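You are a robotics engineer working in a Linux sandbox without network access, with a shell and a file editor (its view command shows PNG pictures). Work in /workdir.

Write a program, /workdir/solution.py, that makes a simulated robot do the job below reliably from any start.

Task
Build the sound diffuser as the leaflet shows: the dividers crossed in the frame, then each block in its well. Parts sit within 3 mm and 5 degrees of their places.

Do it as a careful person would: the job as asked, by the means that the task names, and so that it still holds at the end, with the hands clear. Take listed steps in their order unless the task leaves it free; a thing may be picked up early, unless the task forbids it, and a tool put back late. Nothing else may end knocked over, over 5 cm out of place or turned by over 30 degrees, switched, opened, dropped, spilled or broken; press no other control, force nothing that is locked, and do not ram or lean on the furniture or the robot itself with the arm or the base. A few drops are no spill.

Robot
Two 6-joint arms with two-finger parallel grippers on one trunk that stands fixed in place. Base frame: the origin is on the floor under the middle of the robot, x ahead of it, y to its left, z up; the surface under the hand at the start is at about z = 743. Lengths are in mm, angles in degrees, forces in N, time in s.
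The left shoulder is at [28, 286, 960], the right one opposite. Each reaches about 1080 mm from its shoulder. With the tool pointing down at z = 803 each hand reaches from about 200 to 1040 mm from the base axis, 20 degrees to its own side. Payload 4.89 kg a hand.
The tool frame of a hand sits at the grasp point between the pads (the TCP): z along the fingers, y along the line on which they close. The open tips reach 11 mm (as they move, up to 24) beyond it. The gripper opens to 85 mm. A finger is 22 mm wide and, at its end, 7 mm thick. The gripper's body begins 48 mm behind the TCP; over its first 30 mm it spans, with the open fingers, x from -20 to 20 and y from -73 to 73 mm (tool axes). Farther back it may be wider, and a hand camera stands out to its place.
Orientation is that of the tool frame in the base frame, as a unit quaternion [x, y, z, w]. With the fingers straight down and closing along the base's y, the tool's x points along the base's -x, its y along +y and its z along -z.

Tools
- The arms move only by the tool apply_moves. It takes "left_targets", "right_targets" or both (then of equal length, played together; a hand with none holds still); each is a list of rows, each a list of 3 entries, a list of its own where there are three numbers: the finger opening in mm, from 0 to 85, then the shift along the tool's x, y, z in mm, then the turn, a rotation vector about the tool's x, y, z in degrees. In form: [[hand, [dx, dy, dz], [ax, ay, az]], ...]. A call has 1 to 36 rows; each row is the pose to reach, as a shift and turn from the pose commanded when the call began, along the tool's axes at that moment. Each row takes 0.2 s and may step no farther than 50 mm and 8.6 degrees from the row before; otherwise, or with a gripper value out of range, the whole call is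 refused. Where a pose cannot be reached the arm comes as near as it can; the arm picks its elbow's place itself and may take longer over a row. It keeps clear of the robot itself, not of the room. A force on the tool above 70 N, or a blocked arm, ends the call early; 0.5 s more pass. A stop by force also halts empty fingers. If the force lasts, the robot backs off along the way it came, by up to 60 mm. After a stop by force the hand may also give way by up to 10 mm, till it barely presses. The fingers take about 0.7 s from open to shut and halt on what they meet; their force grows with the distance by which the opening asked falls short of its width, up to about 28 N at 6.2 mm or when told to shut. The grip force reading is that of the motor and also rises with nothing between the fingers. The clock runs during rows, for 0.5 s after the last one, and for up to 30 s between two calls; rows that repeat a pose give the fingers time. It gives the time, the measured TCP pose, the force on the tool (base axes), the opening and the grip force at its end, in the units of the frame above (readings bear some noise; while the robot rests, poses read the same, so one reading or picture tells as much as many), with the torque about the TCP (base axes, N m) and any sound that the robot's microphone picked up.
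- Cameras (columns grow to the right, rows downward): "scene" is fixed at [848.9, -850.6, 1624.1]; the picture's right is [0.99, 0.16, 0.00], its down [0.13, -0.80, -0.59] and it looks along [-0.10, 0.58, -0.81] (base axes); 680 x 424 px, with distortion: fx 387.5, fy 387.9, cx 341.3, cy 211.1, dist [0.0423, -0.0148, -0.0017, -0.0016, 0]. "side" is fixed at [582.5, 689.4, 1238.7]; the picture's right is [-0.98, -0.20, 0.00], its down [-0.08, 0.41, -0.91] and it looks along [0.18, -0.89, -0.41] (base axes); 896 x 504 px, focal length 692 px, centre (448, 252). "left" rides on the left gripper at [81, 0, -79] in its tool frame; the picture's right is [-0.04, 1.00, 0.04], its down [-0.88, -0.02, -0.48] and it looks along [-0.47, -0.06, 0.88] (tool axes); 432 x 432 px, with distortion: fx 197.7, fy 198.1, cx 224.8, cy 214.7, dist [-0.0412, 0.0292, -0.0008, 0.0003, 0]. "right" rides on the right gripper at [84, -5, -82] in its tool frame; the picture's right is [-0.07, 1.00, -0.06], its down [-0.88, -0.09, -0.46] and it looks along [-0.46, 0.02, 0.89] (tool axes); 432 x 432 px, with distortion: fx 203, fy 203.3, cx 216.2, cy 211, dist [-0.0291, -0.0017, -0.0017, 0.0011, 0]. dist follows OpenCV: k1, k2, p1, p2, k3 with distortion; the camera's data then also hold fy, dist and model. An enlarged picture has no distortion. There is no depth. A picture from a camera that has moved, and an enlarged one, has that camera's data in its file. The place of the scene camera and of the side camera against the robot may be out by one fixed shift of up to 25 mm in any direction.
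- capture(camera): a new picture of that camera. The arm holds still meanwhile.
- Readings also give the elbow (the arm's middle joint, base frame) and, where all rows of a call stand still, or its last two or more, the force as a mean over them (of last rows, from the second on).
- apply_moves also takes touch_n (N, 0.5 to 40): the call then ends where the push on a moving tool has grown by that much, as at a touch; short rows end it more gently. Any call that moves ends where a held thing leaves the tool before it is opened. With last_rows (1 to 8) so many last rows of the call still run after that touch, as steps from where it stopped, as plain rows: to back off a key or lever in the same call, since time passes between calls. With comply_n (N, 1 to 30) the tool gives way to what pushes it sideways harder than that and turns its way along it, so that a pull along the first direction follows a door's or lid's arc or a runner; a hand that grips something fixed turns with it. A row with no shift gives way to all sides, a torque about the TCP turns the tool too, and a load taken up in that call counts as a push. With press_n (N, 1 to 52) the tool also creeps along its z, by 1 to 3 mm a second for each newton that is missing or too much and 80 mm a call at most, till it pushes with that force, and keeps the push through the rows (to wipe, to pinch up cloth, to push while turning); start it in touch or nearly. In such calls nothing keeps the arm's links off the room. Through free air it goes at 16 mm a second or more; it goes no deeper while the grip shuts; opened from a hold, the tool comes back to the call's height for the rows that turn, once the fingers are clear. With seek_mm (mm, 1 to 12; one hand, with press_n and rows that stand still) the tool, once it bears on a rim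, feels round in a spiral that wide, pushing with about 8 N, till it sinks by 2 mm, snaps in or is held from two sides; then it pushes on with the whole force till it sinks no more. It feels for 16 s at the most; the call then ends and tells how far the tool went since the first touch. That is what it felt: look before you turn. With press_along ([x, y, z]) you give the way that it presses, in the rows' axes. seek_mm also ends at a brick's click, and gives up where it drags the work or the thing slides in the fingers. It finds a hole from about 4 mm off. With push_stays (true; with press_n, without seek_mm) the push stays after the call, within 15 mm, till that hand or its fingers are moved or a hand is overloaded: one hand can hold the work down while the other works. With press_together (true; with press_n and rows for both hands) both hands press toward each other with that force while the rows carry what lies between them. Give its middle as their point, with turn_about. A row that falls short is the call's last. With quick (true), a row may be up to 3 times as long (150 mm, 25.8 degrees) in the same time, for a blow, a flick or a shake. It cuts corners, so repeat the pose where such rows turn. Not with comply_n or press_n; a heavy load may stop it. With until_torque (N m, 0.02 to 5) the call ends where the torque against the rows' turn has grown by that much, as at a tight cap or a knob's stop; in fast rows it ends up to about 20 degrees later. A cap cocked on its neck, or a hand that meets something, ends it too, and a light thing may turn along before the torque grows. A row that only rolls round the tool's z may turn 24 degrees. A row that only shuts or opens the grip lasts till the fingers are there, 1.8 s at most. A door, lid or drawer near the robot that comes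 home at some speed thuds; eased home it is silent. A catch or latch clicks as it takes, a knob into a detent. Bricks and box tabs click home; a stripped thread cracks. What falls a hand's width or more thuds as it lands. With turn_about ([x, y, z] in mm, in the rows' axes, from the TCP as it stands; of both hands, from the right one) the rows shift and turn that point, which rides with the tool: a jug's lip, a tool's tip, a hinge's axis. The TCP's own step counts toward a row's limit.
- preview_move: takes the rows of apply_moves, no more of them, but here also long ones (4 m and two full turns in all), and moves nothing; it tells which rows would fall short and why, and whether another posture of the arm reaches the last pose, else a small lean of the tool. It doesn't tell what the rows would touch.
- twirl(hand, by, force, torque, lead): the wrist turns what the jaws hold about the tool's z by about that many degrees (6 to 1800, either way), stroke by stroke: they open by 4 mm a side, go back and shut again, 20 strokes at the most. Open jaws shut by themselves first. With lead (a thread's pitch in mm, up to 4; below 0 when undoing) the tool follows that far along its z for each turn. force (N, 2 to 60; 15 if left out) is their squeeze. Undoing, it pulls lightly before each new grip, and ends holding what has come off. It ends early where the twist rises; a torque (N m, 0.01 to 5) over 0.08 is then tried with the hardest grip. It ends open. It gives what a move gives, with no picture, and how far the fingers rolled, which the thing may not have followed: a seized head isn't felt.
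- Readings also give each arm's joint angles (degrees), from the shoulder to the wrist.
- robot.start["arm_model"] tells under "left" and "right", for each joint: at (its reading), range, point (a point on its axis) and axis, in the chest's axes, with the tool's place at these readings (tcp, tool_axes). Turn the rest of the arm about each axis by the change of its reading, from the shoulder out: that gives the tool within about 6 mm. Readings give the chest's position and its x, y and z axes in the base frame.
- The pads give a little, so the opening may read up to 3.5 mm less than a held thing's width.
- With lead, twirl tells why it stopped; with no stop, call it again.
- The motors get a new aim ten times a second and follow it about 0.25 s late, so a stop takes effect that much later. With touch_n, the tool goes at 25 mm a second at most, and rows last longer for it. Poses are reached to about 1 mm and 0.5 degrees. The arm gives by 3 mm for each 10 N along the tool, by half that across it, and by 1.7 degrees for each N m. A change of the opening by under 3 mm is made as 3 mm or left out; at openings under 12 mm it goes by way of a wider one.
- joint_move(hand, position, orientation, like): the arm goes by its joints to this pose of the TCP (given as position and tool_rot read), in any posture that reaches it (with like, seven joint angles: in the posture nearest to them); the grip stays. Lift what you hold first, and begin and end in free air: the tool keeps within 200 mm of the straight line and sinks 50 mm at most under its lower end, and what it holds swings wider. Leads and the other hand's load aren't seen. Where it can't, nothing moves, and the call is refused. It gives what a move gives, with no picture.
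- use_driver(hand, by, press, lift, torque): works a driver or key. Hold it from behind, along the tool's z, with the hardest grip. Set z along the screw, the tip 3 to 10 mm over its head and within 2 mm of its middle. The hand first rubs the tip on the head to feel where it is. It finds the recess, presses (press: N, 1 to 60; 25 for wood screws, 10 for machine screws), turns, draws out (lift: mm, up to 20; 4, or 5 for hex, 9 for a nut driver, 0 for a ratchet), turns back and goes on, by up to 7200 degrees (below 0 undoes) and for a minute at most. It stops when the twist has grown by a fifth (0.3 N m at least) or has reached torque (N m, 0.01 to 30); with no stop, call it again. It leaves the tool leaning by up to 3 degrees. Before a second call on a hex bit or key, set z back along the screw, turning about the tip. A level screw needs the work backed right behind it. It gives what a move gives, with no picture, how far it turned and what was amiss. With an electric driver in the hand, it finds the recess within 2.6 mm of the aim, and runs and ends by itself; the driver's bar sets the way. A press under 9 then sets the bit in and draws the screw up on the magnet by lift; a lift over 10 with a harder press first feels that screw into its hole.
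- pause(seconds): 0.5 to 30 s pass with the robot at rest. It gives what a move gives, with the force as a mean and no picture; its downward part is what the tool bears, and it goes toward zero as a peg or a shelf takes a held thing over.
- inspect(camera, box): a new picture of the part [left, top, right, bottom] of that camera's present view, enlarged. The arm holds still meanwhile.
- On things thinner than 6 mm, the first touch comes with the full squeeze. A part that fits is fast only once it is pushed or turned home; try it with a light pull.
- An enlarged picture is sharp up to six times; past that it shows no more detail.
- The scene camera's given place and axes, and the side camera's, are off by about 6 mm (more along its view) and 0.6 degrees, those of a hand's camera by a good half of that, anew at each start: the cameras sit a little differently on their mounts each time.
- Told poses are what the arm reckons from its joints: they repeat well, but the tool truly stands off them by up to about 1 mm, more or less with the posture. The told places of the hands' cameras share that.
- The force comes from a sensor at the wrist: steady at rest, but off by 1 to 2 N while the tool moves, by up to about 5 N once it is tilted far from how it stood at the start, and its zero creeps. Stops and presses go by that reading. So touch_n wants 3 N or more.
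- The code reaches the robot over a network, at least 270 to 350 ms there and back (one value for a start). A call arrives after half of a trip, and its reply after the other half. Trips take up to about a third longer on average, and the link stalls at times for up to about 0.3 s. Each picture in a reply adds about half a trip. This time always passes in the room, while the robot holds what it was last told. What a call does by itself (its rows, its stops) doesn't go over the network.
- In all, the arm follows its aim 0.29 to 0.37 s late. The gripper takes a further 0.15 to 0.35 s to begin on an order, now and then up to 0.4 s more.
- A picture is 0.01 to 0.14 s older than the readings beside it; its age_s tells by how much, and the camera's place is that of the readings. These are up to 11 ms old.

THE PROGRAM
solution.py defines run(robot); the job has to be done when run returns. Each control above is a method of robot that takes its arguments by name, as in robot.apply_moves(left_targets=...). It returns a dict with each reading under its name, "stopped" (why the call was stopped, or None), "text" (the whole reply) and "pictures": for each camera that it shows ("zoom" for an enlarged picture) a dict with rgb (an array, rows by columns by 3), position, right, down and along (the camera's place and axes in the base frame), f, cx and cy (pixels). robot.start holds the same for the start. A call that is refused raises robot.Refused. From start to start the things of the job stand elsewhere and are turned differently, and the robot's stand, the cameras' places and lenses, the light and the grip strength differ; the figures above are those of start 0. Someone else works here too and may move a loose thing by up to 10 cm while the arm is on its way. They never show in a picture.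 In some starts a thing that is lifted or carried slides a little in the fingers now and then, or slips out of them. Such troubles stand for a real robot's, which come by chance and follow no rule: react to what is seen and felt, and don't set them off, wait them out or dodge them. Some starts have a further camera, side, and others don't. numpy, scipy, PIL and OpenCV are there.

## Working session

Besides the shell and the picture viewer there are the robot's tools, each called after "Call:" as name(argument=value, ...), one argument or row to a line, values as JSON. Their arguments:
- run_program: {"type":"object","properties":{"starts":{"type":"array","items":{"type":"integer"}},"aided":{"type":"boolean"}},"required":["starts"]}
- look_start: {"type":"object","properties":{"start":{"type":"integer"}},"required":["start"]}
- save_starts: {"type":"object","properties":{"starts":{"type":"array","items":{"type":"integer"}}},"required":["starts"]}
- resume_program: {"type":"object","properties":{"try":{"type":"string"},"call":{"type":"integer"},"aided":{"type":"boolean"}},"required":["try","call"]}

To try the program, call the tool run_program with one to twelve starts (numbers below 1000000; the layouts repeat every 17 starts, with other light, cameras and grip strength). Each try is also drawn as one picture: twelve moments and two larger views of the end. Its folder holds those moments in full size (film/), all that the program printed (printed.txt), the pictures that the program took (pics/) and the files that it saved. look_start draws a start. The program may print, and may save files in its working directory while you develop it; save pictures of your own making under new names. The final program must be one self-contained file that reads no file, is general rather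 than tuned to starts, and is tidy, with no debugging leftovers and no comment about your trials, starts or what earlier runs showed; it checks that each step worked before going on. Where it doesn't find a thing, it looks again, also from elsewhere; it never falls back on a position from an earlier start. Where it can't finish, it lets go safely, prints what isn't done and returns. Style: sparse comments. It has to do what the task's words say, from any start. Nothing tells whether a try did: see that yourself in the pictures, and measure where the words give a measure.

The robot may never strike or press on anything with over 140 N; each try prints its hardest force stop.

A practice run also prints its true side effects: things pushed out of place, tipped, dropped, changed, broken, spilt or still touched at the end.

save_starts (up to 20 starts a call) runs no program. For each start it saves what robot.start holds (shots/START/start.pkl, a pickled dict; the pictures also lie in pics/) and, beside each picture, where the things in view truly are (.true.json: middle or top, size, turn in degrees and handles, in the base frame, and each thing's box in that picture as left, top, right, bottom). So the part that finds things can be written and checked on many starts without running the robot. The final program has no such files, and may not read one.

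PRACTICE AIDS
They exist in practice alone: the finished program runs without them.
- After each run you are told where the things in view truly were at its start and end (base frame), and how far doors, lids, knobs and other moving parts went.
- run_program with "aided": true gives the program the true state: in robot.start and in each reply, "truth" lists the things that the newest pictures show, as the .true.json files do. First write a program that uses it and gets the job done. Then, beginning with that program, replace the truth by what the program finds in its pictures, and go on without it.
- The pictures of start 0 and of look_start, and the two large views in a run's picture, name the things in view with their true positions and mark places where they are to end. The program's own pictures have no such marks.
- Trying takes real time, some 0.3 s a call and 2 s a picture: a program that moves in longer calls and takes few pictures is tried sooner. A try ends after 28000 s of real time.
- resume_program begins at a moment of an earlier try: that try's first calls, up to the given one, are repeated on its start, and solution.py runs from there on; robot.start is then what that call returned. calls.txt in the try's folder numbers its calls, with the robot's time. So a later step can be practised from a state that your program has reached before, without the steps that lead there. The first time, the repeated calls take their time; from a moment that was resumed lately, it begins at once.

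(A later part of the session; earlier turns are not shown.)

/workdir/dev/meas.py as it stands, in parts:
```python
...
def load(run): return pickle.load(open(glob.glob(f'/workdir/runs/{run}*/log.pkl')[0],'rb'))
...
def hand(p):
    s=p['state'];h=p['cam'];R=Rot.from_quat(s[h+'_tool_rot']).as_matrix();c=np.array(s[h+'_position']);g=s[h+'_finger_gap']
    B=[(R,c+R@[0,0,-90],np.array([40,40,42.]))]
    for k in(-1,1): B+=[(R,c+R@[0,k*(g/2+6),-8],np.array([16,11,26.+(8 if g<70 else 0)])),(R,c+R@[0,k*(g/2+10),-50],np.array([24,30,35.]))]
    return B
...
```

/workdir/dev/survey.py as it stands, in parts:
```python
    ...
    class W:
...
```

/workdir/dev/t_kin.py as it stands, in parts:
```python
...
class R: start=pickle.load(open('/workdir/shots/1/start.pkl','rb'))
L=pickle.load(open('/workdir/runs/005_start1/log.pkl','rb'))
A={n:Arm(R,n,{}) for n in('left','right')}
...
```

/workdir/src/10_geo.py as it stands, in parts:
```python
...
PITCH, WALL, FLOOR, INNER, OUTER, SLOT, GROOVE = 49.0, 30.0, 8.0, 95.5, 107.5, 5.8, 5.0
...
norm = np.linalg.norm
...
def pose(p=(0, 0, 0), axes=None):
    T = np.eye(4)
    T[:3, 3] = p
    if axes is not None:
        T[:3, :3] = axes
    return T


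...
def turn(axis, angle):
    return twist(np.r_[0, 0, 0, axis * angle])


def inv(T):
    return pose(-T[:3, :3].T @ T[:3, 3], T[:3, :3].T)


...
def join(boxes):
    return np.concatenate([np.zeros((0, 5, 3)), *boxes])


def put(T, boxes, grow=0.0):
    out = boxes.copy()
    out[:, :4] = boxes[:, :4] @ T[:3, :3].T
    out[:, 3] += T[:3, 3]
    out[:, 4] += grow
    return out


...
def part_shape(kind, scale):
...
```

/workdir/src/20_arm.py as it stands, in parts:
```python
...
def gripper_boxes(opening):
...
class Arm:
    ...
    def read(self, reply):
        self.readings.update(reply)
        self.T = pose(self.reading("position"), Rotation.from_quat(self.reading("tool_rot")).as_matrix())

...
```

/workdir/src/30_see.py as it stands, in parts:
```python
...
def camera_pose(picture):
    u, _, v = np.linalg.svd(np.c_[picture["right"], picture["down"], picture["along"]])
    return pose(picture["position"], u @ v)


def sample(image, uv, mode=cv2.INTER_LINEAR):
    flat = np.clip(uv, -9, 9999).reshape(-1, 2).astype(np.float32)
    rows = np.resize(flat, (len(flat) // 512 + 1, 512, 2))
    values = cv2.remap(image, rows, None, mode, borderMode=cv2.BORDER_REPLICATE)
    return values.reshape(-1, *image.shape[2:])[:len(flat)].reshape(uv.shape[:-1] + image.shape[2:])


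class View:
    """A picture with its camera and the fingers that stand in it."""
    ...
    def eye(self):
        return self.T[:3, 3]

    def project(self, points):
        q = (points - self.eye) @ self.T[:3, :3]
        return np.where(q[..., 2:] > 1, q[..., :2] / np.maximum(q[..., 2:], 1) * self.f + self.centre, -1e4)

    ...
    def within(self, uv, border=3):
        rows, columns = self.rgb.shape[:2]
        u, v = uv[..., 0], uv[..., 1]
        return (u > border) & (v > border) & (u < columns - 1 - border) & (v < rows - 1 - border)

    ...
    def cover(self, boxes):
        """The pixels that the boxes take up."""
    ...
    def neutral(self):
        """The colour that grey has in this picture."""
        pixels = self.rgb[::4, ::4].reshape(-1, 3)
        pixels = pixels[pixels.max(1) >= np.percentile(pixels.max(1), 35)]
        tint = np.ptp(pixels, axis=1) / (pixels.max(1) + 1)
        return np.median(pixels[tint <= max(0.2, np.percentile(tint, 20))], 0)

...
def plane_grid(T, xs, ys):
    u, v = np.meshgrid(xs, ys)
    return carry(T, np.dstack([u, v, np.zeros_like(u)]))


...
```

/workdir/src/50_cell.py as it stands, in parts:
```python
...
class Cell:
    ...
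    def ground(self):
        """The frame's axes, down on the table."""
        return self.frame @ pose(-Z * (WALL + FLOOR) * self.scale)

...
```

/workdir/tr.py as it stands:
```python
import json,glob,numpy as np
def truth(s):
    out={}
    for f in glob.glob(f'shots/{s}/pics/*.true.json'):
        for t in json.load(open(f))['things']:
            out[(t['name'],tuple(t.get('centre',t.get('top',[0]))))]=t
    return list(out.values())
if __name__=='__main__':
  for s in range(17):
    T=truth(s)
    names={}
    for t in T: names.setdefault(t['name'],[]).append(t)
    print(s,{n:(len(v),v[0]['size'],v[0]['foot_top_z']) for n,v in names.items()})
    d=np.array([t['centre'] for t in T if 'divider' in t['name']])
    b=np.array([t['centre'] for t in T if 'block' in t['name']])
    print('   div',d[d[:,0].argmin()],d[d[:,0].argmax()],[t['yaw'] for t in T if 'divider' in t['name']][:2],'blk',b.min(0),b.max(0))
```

Call:
run_program(
  starts=[17,3,5,8,9,13,14,16],
  aided=true,
)

```text
start 17: the program ran to its end; ended at 96 s after 50 calls; force stops 0; side effects: none; picture: runs/007_start17/film.png
truly, at the start (base frame, mm): upper divider middle [841.0, 109.0, 765.0], turned -105.0 degrees; upper divider middle [997.0, 68.0, 765.0], turned 75.0 degrees; upper divider middle [958.0, 78.0, 765.0], turned -105.0 degrees; lower divider middle [919.0, 89.0, 765.0], turned -105.0 degrees; lower divider middle [880.0, 99.0, 765.0], turned 75.0 degrees; lower divider middle [1036.0, 58.0, 765.0], turned -105.0 degrees; short block middle [729.0, -502.0, 769.0], turned 31.0 degrees; short block middle [675.0, -154.0, 769.0], turned 152.0 degrees; short block middle [599.0, -218.0, 769.0], turned 130.0 degrees; short block middle [944.0, -588.0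, 769.0], turned 171.0 degrees; medium block middle [639.0, -619.0, 783.0], turned 64.0 degrees; medium block middle [957.0, -349.0, 783.0], turned -20.0 degrees; medium block middle [710.0, -409.0, 783.0], turned -68.0 degrees; medium block middle [826.0, -641.0, 783.0], turned 176.0 degrees; tall block middle [569.0, -310.0, 796.0], turned -65.0 degrees; tall block middle [666.0, -467.0, 796.0], turned -115.0 degrees
truly, at the end (base frame, mm): upper divider middle [841.0, 109.0, 765.0], turned -105.0 degrees; upper divider middle [997.0, 68.0, 765.0], turned 75.0 degrees; upper divider middle [958.0, 78.0, 765.0], turned -105.0 degrees; lower divider middle [919.0, 89.0, 765.0], turned -105.0 degrees; lower divider middle [880.0, 99.0, 765.0], turned 75.0 degrees; lower divider middle [1036.0, 58.0, 765.0], turned -105.0 degrees; short block middle [729.0, -502.0, 769.0], turned 31.0 degrees; short block middle [675.0, -154.0, 769.0], turned 152.0 degrees; short block middle [599.0, -218.0, 769.0], turned 130.0 degrees; short block middle [944.0, -588.0, 769.0], turned 171.0 degrees; medium block middle [639.0, -619.0, 783.0], turned 64.0 degrees; medium block middle [957.0, -349.0, 783.0], turned -20.0 degrees; medium block middle [710.0, -409.0, 783.0], turned -68.0 degrees; medium block middle [826.0, -641.0, 783.0], turned 176.0 degrees; tall block middle [569.0, -310.0, 796.0], turned -65.0 degrees; tall block middle [666.0, -467.0, 796.0], turned -115.0 degrees
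True True 0.97 0.97 0.94 0.99 0.98 0.96 0.98 0.95 0.97 0.97 table 744.4 1.0644 [-0.04  0.83  0.05] 95.7

start 3: the program ran to its end; ended at 101 s after 50 calls; force stops 0; side effects: none; picture: runs/007_start3/film.png
truly, at the start (base frame, mm): upper divider middle [755.0, 51.0, 760.0], turned -104.0 degrees; upper divider middle [782.0, 55.0, 760.0], turned -104.0 degrees; upper divider middle [822.0, 44.0, 760.0], turned -104.0 degrees; lower divider middle [857.0, 17.0, 760.0], turned -104.0 degrees; lower divider middle [902.0, 31.0, 760.0], turned -104.0 degrees; lower divider middle [941.0, 14.0, 760.0], turned -104.0 degrees; short block middle [454.0, -347.0, 765.0], turned 28.0 degrees; short block middle [779.0, -453.0, 765.0], turned -1.0 degrees; short block middle [592.0, -385.0, 765.0], turned -146.0 degrees; short block middle [574.0, -506.0, 765.0], turned -79.0 degrees; medium block middle [876.0, -699.0, 778.0], turned 93.0 degrees; medium block middle [908.0, -408.0, 778.0], turned -135.0 degrees; medium block middle [767.0, -683.0, 778.0], turned 113.0 degrees; medium block middle [679.0, -401.0, 778.0], turned 162.0 degrees; tall block middle [945.0, -623.0, 792.0], turned 18.0 degrees; tall block middle [558.0, -176.0, 792.0], turned 144.0 degrees
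truly, at the end (base frame, mm): upper divider middle [755.0, 51.0, 760.0], turned -104.0 degrees; upper divider middle [782.0, 55.0, 760.0], turned -104.0 degrees; upper divider middle [822.0, 44.0, 760.0], turned -104.0 degrees; lower divider middle [857.0, 17.0, 760.0], turned -104.0 degrees; lower divider middle [902.0, 31.0, 760.0], turned -104.0 degrees; lower divider middle [941.0, 14.0, 760.0], turned -104.0 degrees; short block middle [454.0, -347.0, 765.0], turned 28.0 degrees; short block middle [779.0, -453.0, 765.0], turned -1.0 degrees; short block middle [592.0, -385.0, 765.0], turned -146.0 degrees; short block middle [574.0, -506.0, 765.0], turned -79.0 degrees; medium block middle [876.0, -699.0, 778.0], turned 93.0 degrees; medium block middle [908.0, -408.0, 778.0], turned -135.0 degrees; medium block middle [767.0, -683.0, 778.0], turned 113.0 degrees; medium block middle [679.0, -401.0, 778.0], turned 162.0 degrees; tall block middle [945.0, -623.0, 792.0], turned 18.0 degrees; tall block middle [558.0, -176.0, 792.0], turned 144.0 degrees
True True 0.95 0.96 0.96 0.99 1.00 0.95 0.93 0.94 0.98 0.99 table 738.4 1.0793 [-0.23  0.27 -0.38] 100.0

start 5: the program ran to its end; ended at 96 s after 50 calls; force stops 0; side effects: none; picture: runs/007_start5/film.png
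truly, at the start (base frame, mm): upper divider middle [618.0, 451.0, 767.0], turned -80.0 degrees; upper divider middle [672.0, 471.0, 767.0], turned -78.0 degrees; upper divider middle [711.0, 473.0, 767.0], turned -78.0 degrees; lower divider middle [750.0, 476.0, 767.0], turned -78.0 degrees; lower divider middle [786.0, 490.0, 767.0], turned -78.0 degrees; lower divider middle [835.0, 499.0, 767.0], turned -78.0 degrees; short block middle [983.0, -161.0, 771.0], turned 80.0 degrees; short block middle [931.0, 66.0, 771.0], turned 140.0 degrees; short block middle [782.0, -234.0, 771.0], turned -105.0 degrees; short block middle [873.0, -36.0, 771.0], turned 64.0 degrees; medium block middle [757.0, 18.0, 784.0], turned -164.0 degrees; medium block middle [875.0, -246.0, 784.0], turned 86.0 degrees; medium block middle [886.0, -112.0, 784.0], turned -165.0 degrees; medium block middle [532.0, 22.0, 784.0], turned 172.0 degrees; tall block middle [1052.0, 38.0, 796.0], turned -31.0 degrees; tall block middle [540.0, 162.0, 796.0], turned 62.0 degrees
truly, at the end (base frame, mm): upper divider middle [618.0, 451.0, 767.0], turned -80.0 degrees; upper divider middle [672.0, 471.0, 767.0], turned -78.0 degrees; upper divider middle [711.0, 473.0, 767.0], turned -78.0 degrees; lower divider middle [750.0, 476.0, 767.0], turned -78.0 degrees; lower divider middle [786.0, 490.0, 767.0], turned -78.0 degrees; lower divider middle [835.0, 499.0, 767.0], turned -78.0 degrees; short block middle [983.0, -161.0, 771.0], turned 80.0 degrees; short block middle [931.0, 66.0, 771.0], turned 140.0 degrees; short block middle [782.0, -234.0, 771.0], turned -105.0 degrees; short block middle [873.0, -36.0, 771.0], turned 64.0 degrees; medium block middle [757.0, 18.0, 784.0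], turned -164.0 degrees; medium block middle [875.0, -246.0, 784.0], turned 86.0 degrees; medium block middle [886.0, -112.0, 784.0], turned -165.0 degrees; medium block middle [532.0, 22.0, 784.0], turned 172.0 degrees; tall block middle [1052.0, 38.0, 796.0], turned -31.0 degrees; tall block middle [540.0, 162.0, 796.0], turned 62.0 degrees
True True 0.98 0.97 0.94 0.99 0.99 0.93 0.93 0.94 0.97 0.95 table 747.1 1.0068 [-0.44 -0.61 -0.17] 95.0

start 8: the program ran to its end; ended at 98 s after 50 calls; force stops 0; side effects: none; picture: runs/007_start8/film.png
truly, at the start (base frame, mm): upper divider middle [928.0, 356.0, 765.0], turned -96.0 degrees; upper divider middle [820.0, 367.0, 765.0], turned -96.0 degrees; upper divider middle [953.0, 349.0, 765.0], turned -96.0 degrees; lower divider middle [906.0, 365.0, 765.0], turned -94.0 degrees; lower divider middle [760.0, 370.0, 765.0], turned -99.0 degrees; lower divider middle [856.0, 363.0, 765.0], turned -96.0 degrees; short block middle [702.0, 15.0, 769.0], turned -114.0 degrees; short block middle [885.0, -119.0, 769.0], turned 167.0 degrees; short block middle [891.0, -254.0, 769.0], turned 142.0 degrees; short block middle [725.0, -113.0, 769.0], turned -96.0 degrees; medium block middle [738.0, -367.0, 781.0], turned 178.0 degrees; medium block middle [693.0, 153.0, 781.0], turned -45.0 degrees; medium block middle [804.0, -166.0, 781.0], turned 79.0 degrees; medium block middle [786.0, -272.0, 781.0], turned 94.0 degrees; tall block middle [548.0, -367.0, 793.0], turned -54.0 degrees; tall block middle [994.0, 86.0, 793.0], turned 32.0 degrees
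truly, at the end (base frame, mm): upper divider middle [928.0, 356.0, 765.0], turned -96.0 degrees; upper divider middle [820.0, 367.0, 765.0], turned -96.0 degrees; upper divider middle [953.0, 349.0, 765.0], turned -96.0 degrees; lower divider middle [906.0, 365.0, 765.0], turned -94.0 degrees; lower divider middle [760.0, 370.0, 765.0], turned -99.0 degrees; lower divider middle [856.0, 363.0, 765.0], turned -96.0 degrees; short block middle [702.0, 15.0, 769.0], turned -114.0 degrees; short block middle [885.0, -119.0, 769.0], turned 167.0 degrees; short block middle [891.0, -254.0, 769.0], turned 142.0 degrees; short block middle [725.0, -113.0, 769.0], turned -96.0 degrees; medium block middle [738.0, -367.0, 781.0], turned 178.0 degrees; medium block middle [693.0, 153.0, 781.0], turned -45.0 degrees; medium block middle [804.0, -166.0, 781.0], turned 79.0 degrees; medium block middle [786.0, -272.0, 781.0], turned 94.0 degrees; tall block middle [548.0, -367.0, 793.0], turned -54.0 degrees; tall block middle [994.0, 86.0, 793.0], turned 32.0 degrees
True True 0.98 0.96 0.93 0.99 0.99 0.96 0.98 0.95 0.97 0.95 table 746.0 0.9537 [0.28 0.24 0.29] 96.6

start 9: the program ran to its end; ended at 100 s after 50 calls; force stops 0; side effects: none; picture: runs/007_start9/film.png
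truly, at the start (base frame, mm): upper divider middle [674.0, 36.0, 767.0], turned -86.0 degrees; upper divider middle [713.0, 39.0, 767.0], turned -86.0 degrees; upper divider middle [751.0, 42.0, 767.0], turned -86.0 degrees; lower divider middle [790.0, 44.0, 767.0], turned -86.0 degrees; lower divider middle [815.0, 29.0, 767.0], turned -86.0 degrees; lower divider middle [868.0, 50.0, 767.0], turned -86.0 degrees; short block middle [895.0, -707.0, 771.0], turned 13.0 degrees; short block middle [722.0, -745.0, 771.0], turned 28.0 degrees; short block middle [950.0, -355.0, 771.0], turned -103.0 degrees; short block middle [687.0, -561.0, 771.0], turned 96.0 degrees; medium block middle [663.0, -467.0, 784.0], turned 122.0 degrees; medium block middle [619.0, -147.0, 784.0], turned -38.0 degrees; medium block middle [890.0, -488.0, 784.0], turned -92.0 degrees; medium block middle [1039.0, -677.0, 784.0], turned 90.0 degrees; tall block middle [518.0, -361.0, 796.0], turned 134.0 degrees; tall block middle [853.0, -585.0, 796.0], turned -11.0 degrees
truly, at the end (base frame, mm): upper divider middle [674.0, 36.0, 767.0], turned -86.0 degrees; upper divider middle [713.0, 39.0, 767.0], turned -86.0 degrees; upper divider middle [751.0, 42.0, 767.0], turned -86.0 degrees; lower divider middle [790.0, 44.0, 767.0], turned -86.0 degrees; lower divider middle [815.0, 29.0, 767.0], turned -86.0 degrees; lower divider middle [868.0, 50.0, 767.0], turned -86.0 degrees; short block middle [895.0, -707.0, 771.0], turned 13.0 degrees; short block middle [722.0, -745.0, 771.0], turned 28.0 degrees; short block middle [950.0, -355.0, 771.0], turned -103.0 degrees; short block middle [687.0, -561.0, 771.0], turned 96.0 degrees; medium block middle [663.0, -467.0, 784.0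], turned 122.0 degrees; medium block middle [619.0, -147.0, 784.0], turned -38.0 degrees; medium block middle [890.0, -488.0, 784.0], turned -92.0 degrees; medium block middle [1039.0, -677.0, 784.0], turned 90.0 degrees; tall block middle [518.0, -361.0, 796.0], turned 134.0 degrees; tall block middle [853.0, -585.0, 796.0], turned -11.0 degrees
True False 0.99 0.96 0.94 0.98 0.99 0.96 0.97 0.94 0.99 0.95 table 745.7 1.0262 [-0.51 -0.34  0.04] 99.3

start 13: the program ran to its end; ended at 97 s after 50 calls; force stops 0; side effects: none; picture: runs/007_start13/film.png
truly, at the start (base frame, mm): upper divider middle [768.0, 462.0, 752.0], turned -99.0 degrees; upper divider middle [806.0, 425.0, 752.0], turned -94.0 degrees; upper divider middle [864.0, 437.0, 752.0], turned -97.0 degrees; lower divider middle [891.0, 427.0, 752.0], turned -97.0 degrees; lower divider middle [943.0, 427.0, 752.0], turned -97.0 degrees; lower divider middle [983.0, 423.0, 752.0], turned -97.0 degrees; short block middle [878.0, -41.0, 756.0], turned 46.0 degrees; short block middle [791.0, -209.0, 756.0], turned 152.0 degrees; short block middle [595.0, 130.0, 756.0], turned -136.0 degrees; short block middle [1064.0, -115.0, 756.0], turned -90.0 degrees; medium block middle [581.0, -224.0, 769.0], turned 162.0 degrees; medium block middle [781.0, -81.0, 769.0], turned -52.0 degrees; medium block middle [955.0, 0.0, 769.0], turned 56.0 degrees; medium block middle [944.0, -231.0, 769.0], turned 142.0 degrees; tall block middle [699.0, -47.0, 782.0], turned 168.0 degrees; tall block middle [564.0, -23.0, 782.0], turned -28.0 degrees
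truly, at the end (base frame, mm): upper divider middle [768.0, 462.0, 752.0], turned -99.0 degrees; upper divider middle [806.0, 425.0, 752.0], turned -94.0 degrees; upper divider middle [864.0, 437.0, 752.0], turned -97.0 degrees; lower divider middle [891.0, 427.0, 752.0], turned -97.0 degrees; lower divider middle [943.0, 427.0, 752.0], turned -97.0 degrees; lower divider middle [983.0, 423.0, 752.0], turned -97.0 degrees; short block middle [878.0, -41.0, 756.0], turned 46.0 degrees; short block middle [791.0, -209.0, 756.0], turned 152.0 degrees; short block middle [595.0, 130.0, 756.0], turned -136.0 degrees; short block middle [1064.0, -115.0, 756.0], turned -90.0 degrees; medium block middle [581.0, -224.0, 769.0], turned 162.0 degrees; medium block middle [781.0, -81.0, 769.0], turned -52.0 degrees; medium block middle [955.0, 0.0, 769.0], turned 56.0 degrees; medium block middle [944.0, -231.0, 769.0], turned 142.0 degrees; tall block middle [699.0, -47.0, 782.0], turned 168.0 degrees; tall block middle [564.0, -23.0, 782.0], turned -28.0 degrees
True False 0.89 0.91 0.91 0.96 0.96 0.94 0.97 0.94 0.97 0.92 table 731.6 1.0483 [ 0.03  0.52 -0.28] 95.6

start 14: the program ran to its end; ended at 99 s after 50 calls; force stops 0; side effects: none; picture: runs/007_start14/film.png
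truly, at the start (base frame, mm): upper divider middle [688.0, 322.0, 753.0], turned -84.0 degrees; upper divider middle [740.0, 338.0, 753.0], turned -86.0 degrees; upper divider middle [765.0, 334.0, 753.0], turned -86.0 degrees; lower divider middle [800.0, 352.0, 753.0], turned -87.0 degrees; lower divider middle [839.0, 329.0, 753.0], turned -85.0 degrees; lower divider middle [888.0, 349.0, 753.0], turned -86.0 degrees; short block middle [778.0, -187.0, 757.0], turned 173.0 degrees; short block middle [615.0, 81.0, 757.0], turned -65.0 degrees; short block middle [890.0, -195.0, 757.0], turned 75.0 degrees; short block middle [871.0, -75.0, 757.0], turned 66.0 degrees; medium block middle [1069.0, -369.0, 769.0], turned 29.0 degrees; medium block middle [966.0, 10.0, 769.0], turned 69.0 degrees; medium block middle [744.0, -91.0, 769.0], turned 133.0 degrees; medium block middle [850.0, -333.0, 769.0], turned -160.0 degrees; tall block middle [708.0, -332.0, 782.0], turned -35.0 degrees; tall block middle [880.0, -430.0, 782.0], turned -166.0 degrees
truly, at the end (base frame, mm): upper divider middle [688.0, 322.0, 753.0], turned -84.0 degrees; upper divider middle [740.0, 338.0, 753.0], turned -86.0 degrees; upper divider middle [765.0, 334.0, 753.0], turned -86.0 degrees; lower divider middle [800.0, 352.0, 753.0], turned -87.0 degrees; lower divider middle [839.0, 329.0, 753.0], turned -85.0 degrees; lower divider middle [888.0, 349.0, 753.0], turned -86.0 degrees; short block middle [778.0, -187.0, 757.0], turned 173.0 degrees; short block middle [615.0, 81.0, 757.0], turned -65.0 degrees; short block middle [890.0, -195.0, 757.0], turned 75.0 degrees; short block middle [871.0, -75.0, 757.0], turned 66.0 degrees; medium block middle [1069.0, -369.0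, 769.0], turned 29.0 degrees; medium block middle [966.0, 10.0, 769.0], turned 69.0 degrees; medium block middle [744.0, -91.0, 769.0], turned 133.0 degrees; medium block middle [850.0, -333.0, 769.0], turned -160.0 degrees; tall block middle [708.0, -332.0, 782.0], turned -35.0 degrees; tall block middle [880.0, -430.0, 782.0], turned -166.0 degrees
False False 0.90 0.95 0.92 0.98 0.98 0.80 0.81 0.89 0.97 0.92 table 733.4 0.9776 [-0.06  0.04  0.54] 97.6

start 16: the program ran to its end; ended at 99 s after 50 calls; force stops 0; side effects: none; picture: runs/007_start16/film.png
truly, at the start (base frame, mm): upper divider middle [788.0, 257.0, 759.0], turned -103.0 degrees; upper divider middle [815.0, 259.0, 759.0], turned -103.0 degrees; upper divider middle [841.0, 238.0, 759.0], turned -105.0 degrees; lower divider middle [887.0, 226.0, 759.0], turned -102.0 degrees; lower divider middle [946.0, 221.0, 759.0], turned -103.0 degrees; lower divider middle [985.0, 212.0, 759.0], turned -103.0 degrees; short block middle [607.0, -6.0, 763.0], turned -47.0 degrees; short block middle [722.0, -311.0, 763.0], turned 81.0 degrees; short block middle [604.0, -395.0, 763.0], turned -75.0 degrees; short block middle [642.0, -500.0, 763.0], turned 83.0 degrees; medium block middle [730.0, -428.0, 777.0], turned -129.0 degrees; medium block middle [719.0, -172.0, 777.0], turned -125.0 degrees; medium block middle [557.0, -303.0, 777.0], turned 163.0 degrees; medium block middle [673.0, 66.0, 777.0], turned 28.0 degrees; tall block middle [940.0, -161.0, 790.0], turned -67.0 degrees; tall block middle [814.0, -215.0, 790.0], turned -148.0 degrees
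truly, at the end (base frame, mm): upper divider middle [788.0, 257.0, 759.0], turned -103.0 degrees; upper divider middle [815.0, 259.0, 759.0], turned -103.0 degrees; upper divider middle [841.0, 238.0, 759.0], turned -105.0 degrees; lower divider middle [887.0, 226.0, 759.0], turned -102.0 degrees; lower divider middle [946.0, 221.0, 759.0], turned -103.0 degrees; lower divider middle [985.0, 212.0, 759.0], turned -103.0 degrees; short block middle [607.0, -6.0, 763.0], turned -47.0 degrees; short block middle [722.0, -311.0, 763.0], turned 81.0 degrees; short block middle [604.0, -395.0, 763.0], turned -75.0 degrees; short block middle [642.0, -500.0, 763.0], turned 83.0 degrees; medium block middle [730.0, -428.0, 777.0], turned -129.0 degrees; medium block middle [719.0, -172.0, 777.0], turned -125.0 degrees; medium block middle [557.0, -303.0, 777.0], turned 163.0 degrees; medium block middle [673.0, 66.0, 777.0], turned 28.0 degrees; tall block middle [940.0, -161.0, 790.0], turned -67.0 degrees; tall block middle [814.0, -215.0, 790.0], turned -148.0 degrees
True True 0.90 0.90 0.90 0.98 0.95 0.95 0.91 0.93 0.98 0.99 table 737.5 1.0661 [ 0.13 -0.    0.28] 98.5
```

```bash
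cd /workdir; python3 - <<'E'
import glob,pickle,cv2,numpy as np
rows=[]
for d in sorted(glob.glob('runs/*/cell.pkl'))[1:]:
    L=pickle.load(open(d.replace('cell','log'),'rb'))
    g=lambda c,t:[cv2.resize(cv2.imdecode(p['enc'],1)[...,::-1],(310,310),interpolation=cv2.INTER_AREA) for p in L if p['cam']==c and p['tag']==t]
    rows.append(np.hstack([g('right','survey')[0],g('right','leaf')[1],g('left','rack')[0]]))
cv2.imwrite('v/a.png',np.hstack([np.vstack(rows[:4]),np.vstack(rows[4:])]))
E
```

```text
(no output)
```

View /workdir/v/a.png

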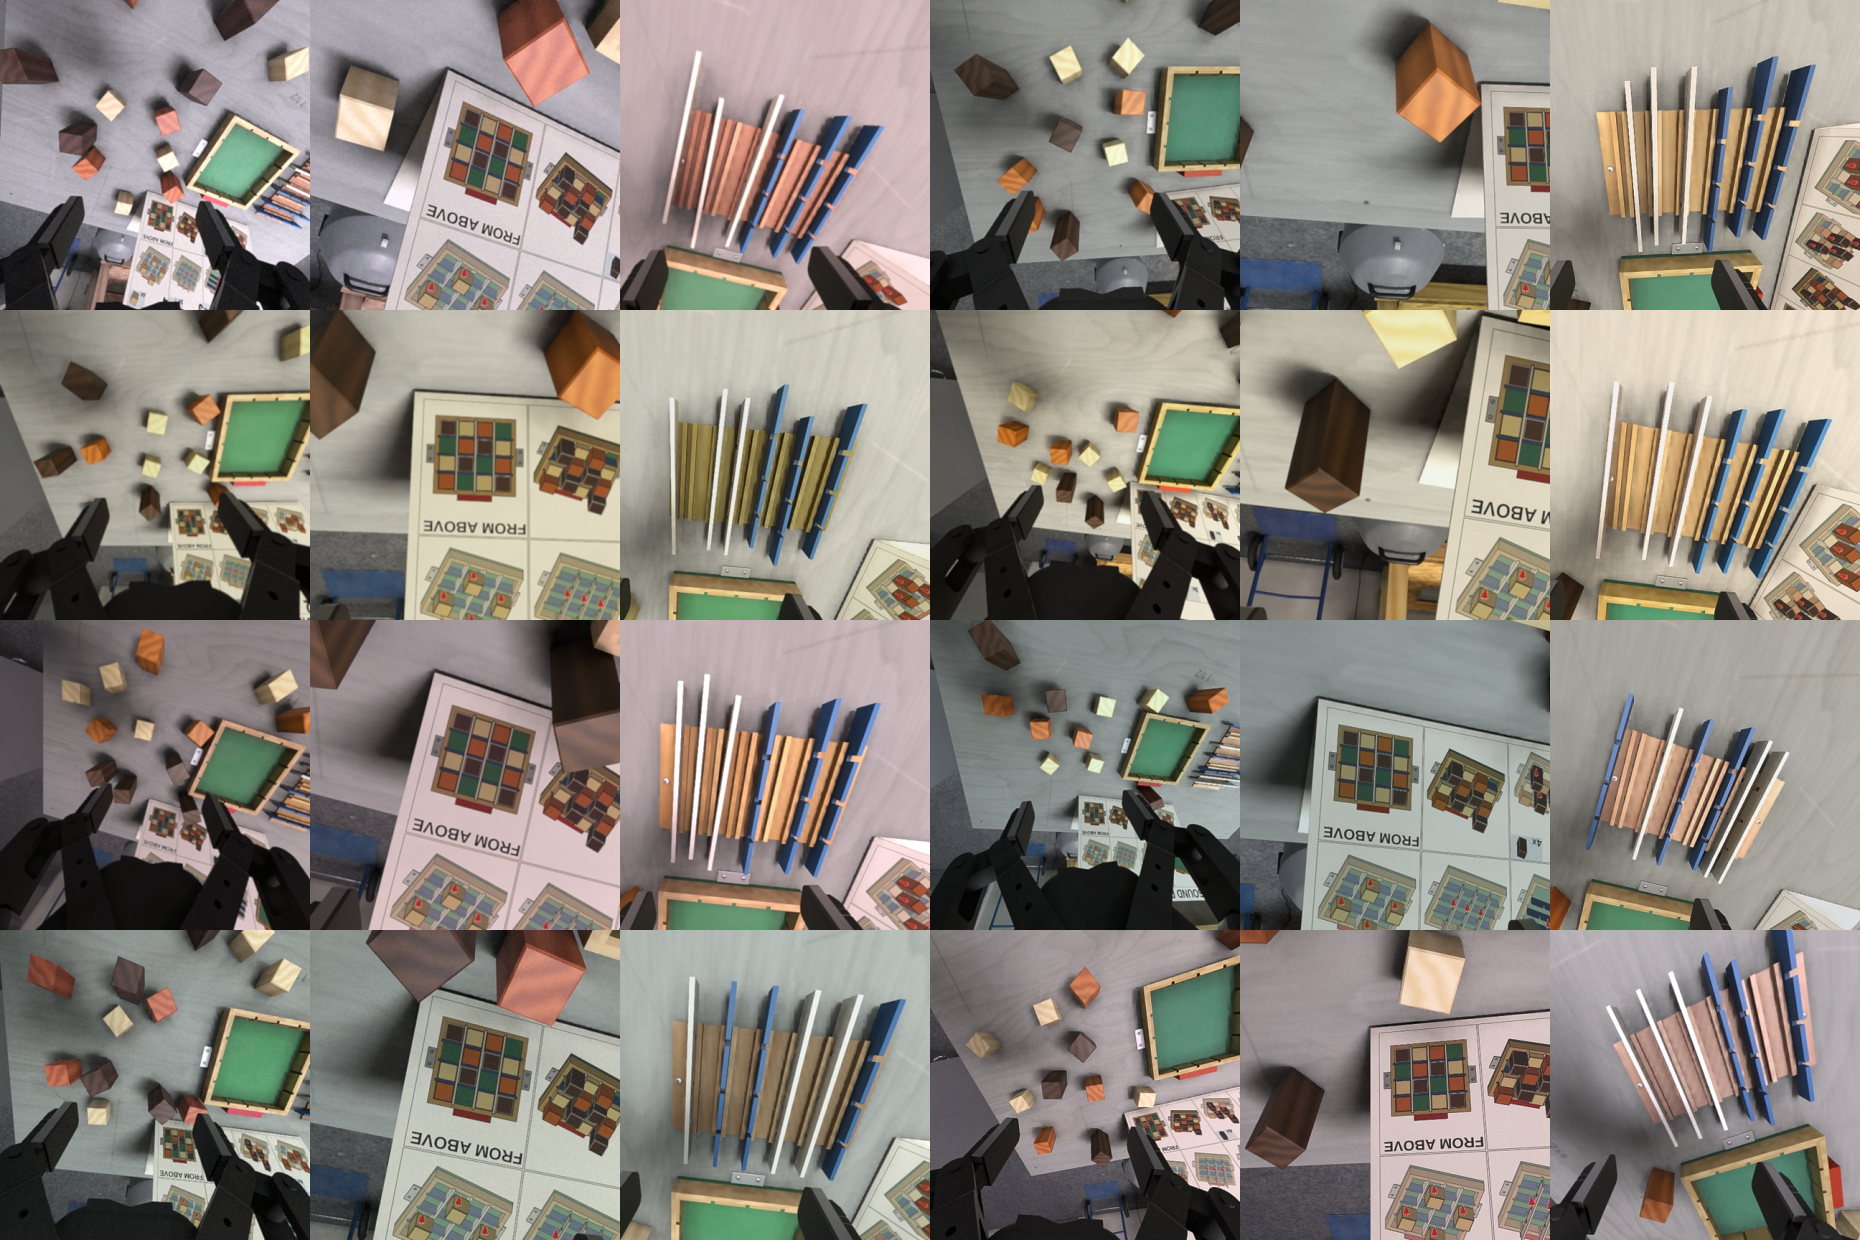

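```bash
cd /workdir; cat > dev/off.py <<'E'
import pickle,glob,sys,time
sys.path.insert(0,'/workdir')
exec(compile(''.join(open(f).read() for f in sorted(glob.glob('/workdir/src/*.py'))),'/workdir/v/all.py','exec'))
open('/workdir/v/all.py','w').write(''.join(open(f).read() for f in sorted(glob.glob('/workdir/src/*.py'))))
np.set_printoptions(precision=2,suppress=True,linewidth=170)
from tr import truth
def survey(d):
    C=pickle.load(open(d+'/cell.pkl','rb'));L=pickle.load(open(d+'/log.pkl','rb'))
    class R: start=C['start']
    c=globals().get('Job',Cell)(R);c.frame,c.scale=C['frame'],C['scale'];V=[]
    for a,e,m in zip(c.arms,C['err'],C['mount']): a.mount_error=e;a.mount=m
    for p in L:
        a=c.arms[p['cam']=='right'];p['rgb']=cv2.imdecode(p['enc'],1)
        v=View(p,a.mount_error,put(camera_pose(p)@inv(a.mount),gripper_boxes(int(np.clip(p['state'][p['cam']+'_finger_gap'],0,85)))));v.tag=p['tag'];v.cam=p['cam'];v.log=p;V.append(v)
    s=int(d.split('start')[-1].split('_')[0]);return c,V,truth(s%17),s
def tile(ims,nc,out='/workdir/v/a.png'):
    ims=list(ims)
    while len(ims)%nc: ims.append(ims[0]*0)
    cv2.imwrite(out,np.vstack([np.hstack(ims[i:i+nc]) for i in range(0,len(ims),nc)]))
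E
cat > dev/col.py <<'E'
exec(open('/workdir/dev/off.py').read())
ims=[];cols={'lower':(255,0,0),'upper':(255,255,255),'short':(0,255,255),'medium':(0,120,255),'tall':(255,0,255),'table':(0,255,0)}
A=np.zeros((500,500,3),'u1');B=A.copy();Cc=A.copy();pts=[]
for d in sorted(glob.glob('runs/00[67]*')):
    c,V,T,s=survey(d);st={}
    P=[(t['name'].split()[0],pose(t['centre'])@turn(Z,t['yaw'])) for t in T]
    for v in V[2:]:
        Lg=np.log(cv2.GaussianBlur(v.rgb,(0,0),.8)+8)-np.log(v.neutral+8)
        F=np.dstack([Lg[...,0]-Lg[...,1],Lg[...,1]-Lg[...,2],Lg[...,1]])
        used=v.cover(v.fingers)
        for k,Tp in sorted(P,key=lambda p:norm(p[1][:2,3]-v.eye[:2])):
            m=v.cover(put(Tp,part_shape(k,c.scale).boxes));e=cv2.erode(np.uint8(m&~used),np.ones((7,7)))>0;used|=m
            if e.sum()>30: 
                x=F[e][np.random.randint(e.sum(),size=12)];pts+=[(k,y) for y in x];st.setdefault(k,[]).append(F[e])
        uv=v.project(plane_grid(c.ground,np.arange(-250,-130,20.),np.arange(200,450,20.))).reshape(-1,2);uv=uv[v.within(uv)].astype(int);uv=uv[~used[uv[:,1],uv[:,0]]]
        pts+=[('table',y) for y in F[uv[:,1],uv[:,0]]]
    print(s,{k:np.median(np.vstack(x),0).round(2).tolist() for k,x in sorted(st.items())}.__repr__().replace('0000000','')[:0],*[k[:2]+str(np.median(np.vstack(x),0)) for k,x in sorted(st.items())],[np.ptp([np.log(v.neutral/v.neutral[1])[::2] for v in V if v.cam==n],axis=0) for n in('left','right')])
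np.random.shuffle(pts)
for k,y in pts:
    q=lambda a,o,s:int(np.clip(o+a*s,0,499))
    A[q(y[1],300,-300),q(y[0],150,300)]=cols[k];B[q(y[2],130,-170),q(y[0],150,300)]=cols[k];Cc[q(y[2],130,-170),q(y[0]+y[1],150,180)]=cols[k]
for I,(ox,sx,oy,sy) in zip((A,B,Cc),((150,300,300,300),(150,300,130,170),(150,180,130,170))):
    for a in np.arange(-2,2.1,.5):
        cv2.line(I,(int(ox+a*sx),0),(int(ox+a*sx),499),(70,70,70));cv2.line(I,(0,int(oy+a*sy)),(499,int(oy+a*sy)),(70,70,70))
tile([A,B,Cc],3)
E
python3 dev/col.py | sed 's/, dtype=float32//g;s/array//g'
```

```text
0  lo[-0.22 -0.29 -1.12] me[ 0.43  0.45 -0.71] sh[ 0.08  0.22 -0.07] ta[ 0.17  0.12 -0.95] up[ 0.03  0.05 -0.34] [([0.02, 0.02]), ([0.01, 0.01])]
13  lo[-0.31 -0.28 -1.09] me[ 0.52  0.27 -0.93] sh[0.09 0.19 0.07] ta[ 0.18  0.05 -1.12] up[ 0.04  0.07 -0.17] [([0.03, 0.04]), ([0.01, 0.01])]
14  lo[-0.27 -0.26 -1.28] me[ 0.5   0.68 -0.98] sh[0.07 0.29 0.03] ta[ 0.23  0.21 -1.11] up[ 0.05  0.08 -0.49] [([0.01, 0.03]), ([0.01, 0.01])]
16  lo[-0.3  -0.3  -1.04] me[ 0.43  0.58 -0.55] sh[0.07 0.24 0.35] ta[ 0.2   0.21 -1.2 ] up[ 0.05  0.04 -0.23] [([0.05, 0.02]), ([0.01, 0.02])]
17  lo[-0.29 -0.3  -1.19] me[ 0.57  0.18 -0.77] sh[0.13 0.17 0.19] ta[ 0.22  0.02 -0.91] up[ 0.05  0.05 -0.46] [([0.03, 0.04]), ([0.04, 0.03])]
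3  lo[-0.22 -0.32 -1.18] me[ 0.45  0.56 -0.55] sh[0.08 0.23 0.13] ta[ 0.16  0.11 -1.06] up[ 0.03  0.05 -0.35] [([0.04, 0.03]), ([0.01, 0.01])]
5  lo[-0.38 -0.33 -1.19] me[ 0.52  0.83 -0.86] sh[ 0.07  0.28 -0.02] ta[ 0.24  0.22 -1.49] up[ 0.07  0.05 -0.37] [([0.01, 0.01]), ([0.02, 0.02])]
8  lo[-0.21 -0.33 -1.02] me[ 0.5   0.44 -0.49] sh[0.12 0.26 0.  ] ta[ 0.29  0.16 -1.21] up[ 0.03  0.04 -0.41] [([0.01, 0.01]), ([0.01, 0.02])]
9  lo[-0.28 -0.33 -1.1 ] me[ 0.44  0.36 -0.71] sh[0.09 0.2  0.03] ta[ 0.21  0.13 -1.31] up[ 0.03  0.05 -0.37] [([0.03, 0.03]), ([0.02, 0.01])]
```

View /workdir/v/a.png

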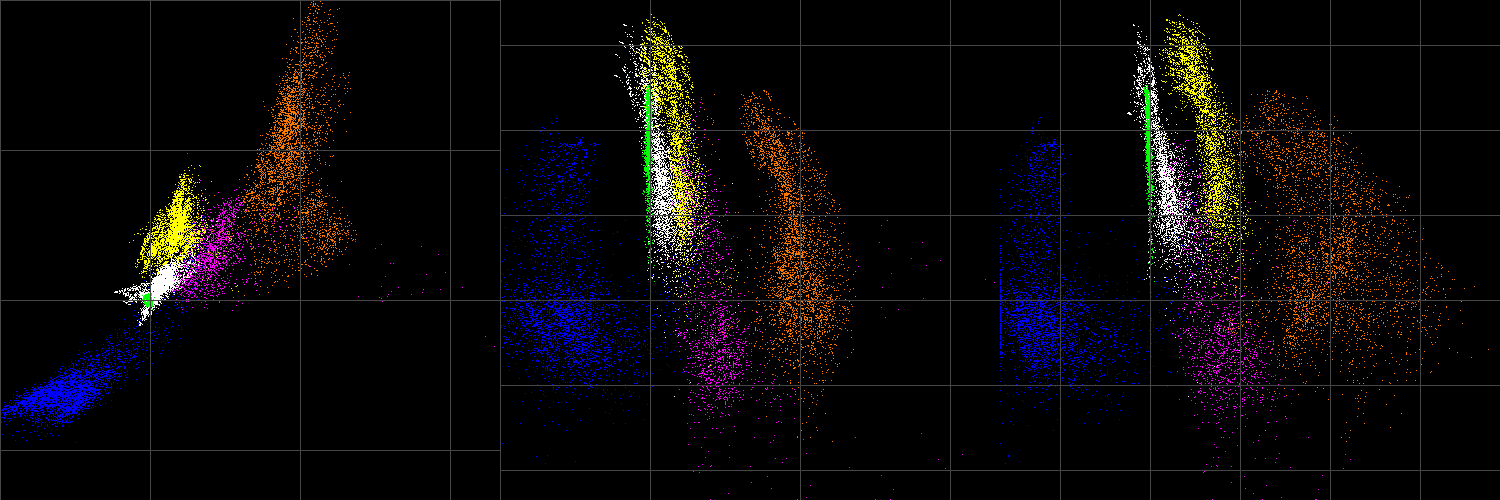

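```bash
cd /workdir; cat > dev/leaf0.py <<'E'
exec(open('/workdir/dev/off.py').read())
from scipy.optimize import minimize
ims=[];ims2=[]
for d in sorted(glob.glob('runs/007*')):
    c,V,T,s=survey(d)
    G=[(v,cv2.GaussianBlur(v.rgb.mean(2),(0,0),1.5),np.float32(v.cover(v.fingers))) for v in V if v.tag in('leaf','cal')]
    def P(x): return c.ground@pose((x[0],0,0))@turn(Z,x[2])@turn(Y,-x[1])
    def cost(x):
        g=plane_grid(P(x),np.arange(20,260,3.),np.arange(-150,150,3.));A=[];W=[]
        for v,im,m in G:
            uv=v.project(g);w=v.within(uv)&(sample(m,uv)<.1)
            if w.mean()<.3: continue
            a=sample(im,uv);A.append((a-a[w].mean())/a[w].std());W.append(w)
        A=np.array(A);W=np.array(W);m=(A*W).sum(0)/np.maximum(W.sum(0),1);return (abs(A-m)*W).sum()/W.sum()
    x=min(([a,t,0] for a in range(160,230,10) for t in(45,50,55,60)),key=cost);x=minimize(cost,x,method='Nelder-Mead',options=dict(xatol=.05,fatol=1e-3,initial_simplex=np.array(x)+np.vstack([np.zeros(3),np.diag([4,2,2])]))).x
    print(s,c.scale,x,x[0]/c.scale,x[0]-OUTER*c.scale)
    def med(g):
        A=[]
        for v in V:
            uv=v.project(g);w=v.within(uv)&(sample(np.float32(v.cover(v.fingers)),uv)<.1);A.append(np.where(w[...,None],sample(v.rgb,uv)/v.neutral*170,np.nan))
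        return np.clip(np.nan_to_num(np.nanmedian(A,0)),0,255).astype('u1').transpose(1,0,2)[::-1,::-1,::-1]
    ims.append(med(plane_grid(P(x),np.arange(-20,380,2.),np.arange(-400,400,2.))))
    ims2.append(med(plane_grid(c.ground,np.arange(-500,500,4.),np.arange(-800,800,4.))))
cv2.imwrite('v/a.png',np.vstack([np.hstack(ims[:4]),np.hstack(ims2[:4]),np.hstack(ims[4:]),np.hstack(ims2[4:])]))
E
python3 dev/leaf0.py 2>&1 | grep -v -i warn
```

```text
  return np.clip(np.nan_to_num(np.nanmedian(A,0)),0,255).astype('u1').transpose(1,0,2)[::-1,::-1,::-1]
13 1.0483 [190.24  59.84  -0.02] 181.4792979054849 77.55249799431982
14 0.9776 [199.69  60.14   0.07] 204.26052907016685 94.59309321899512
16 1.0661 [191.14  60.67   0.46] 179.28909839394885 76.53435779778889
17 1.0644 [189.21  59.91   0.07] 177.76256356783952 74.78747266160838
3 1.0793 [185.21  59.76   5.85] 171.60612985503207 69.18974595253609
5 1.0068 [133.15  60.12  -3.56] 132.2519106465451 24.920223638941593
8 0.9537 [210.69  60.17  -1.42] 220.92271877100487 108.17124689190734
9 1.0262 [208.18  60.45   0.55] 202.86733467088445 97.86595883926161
```

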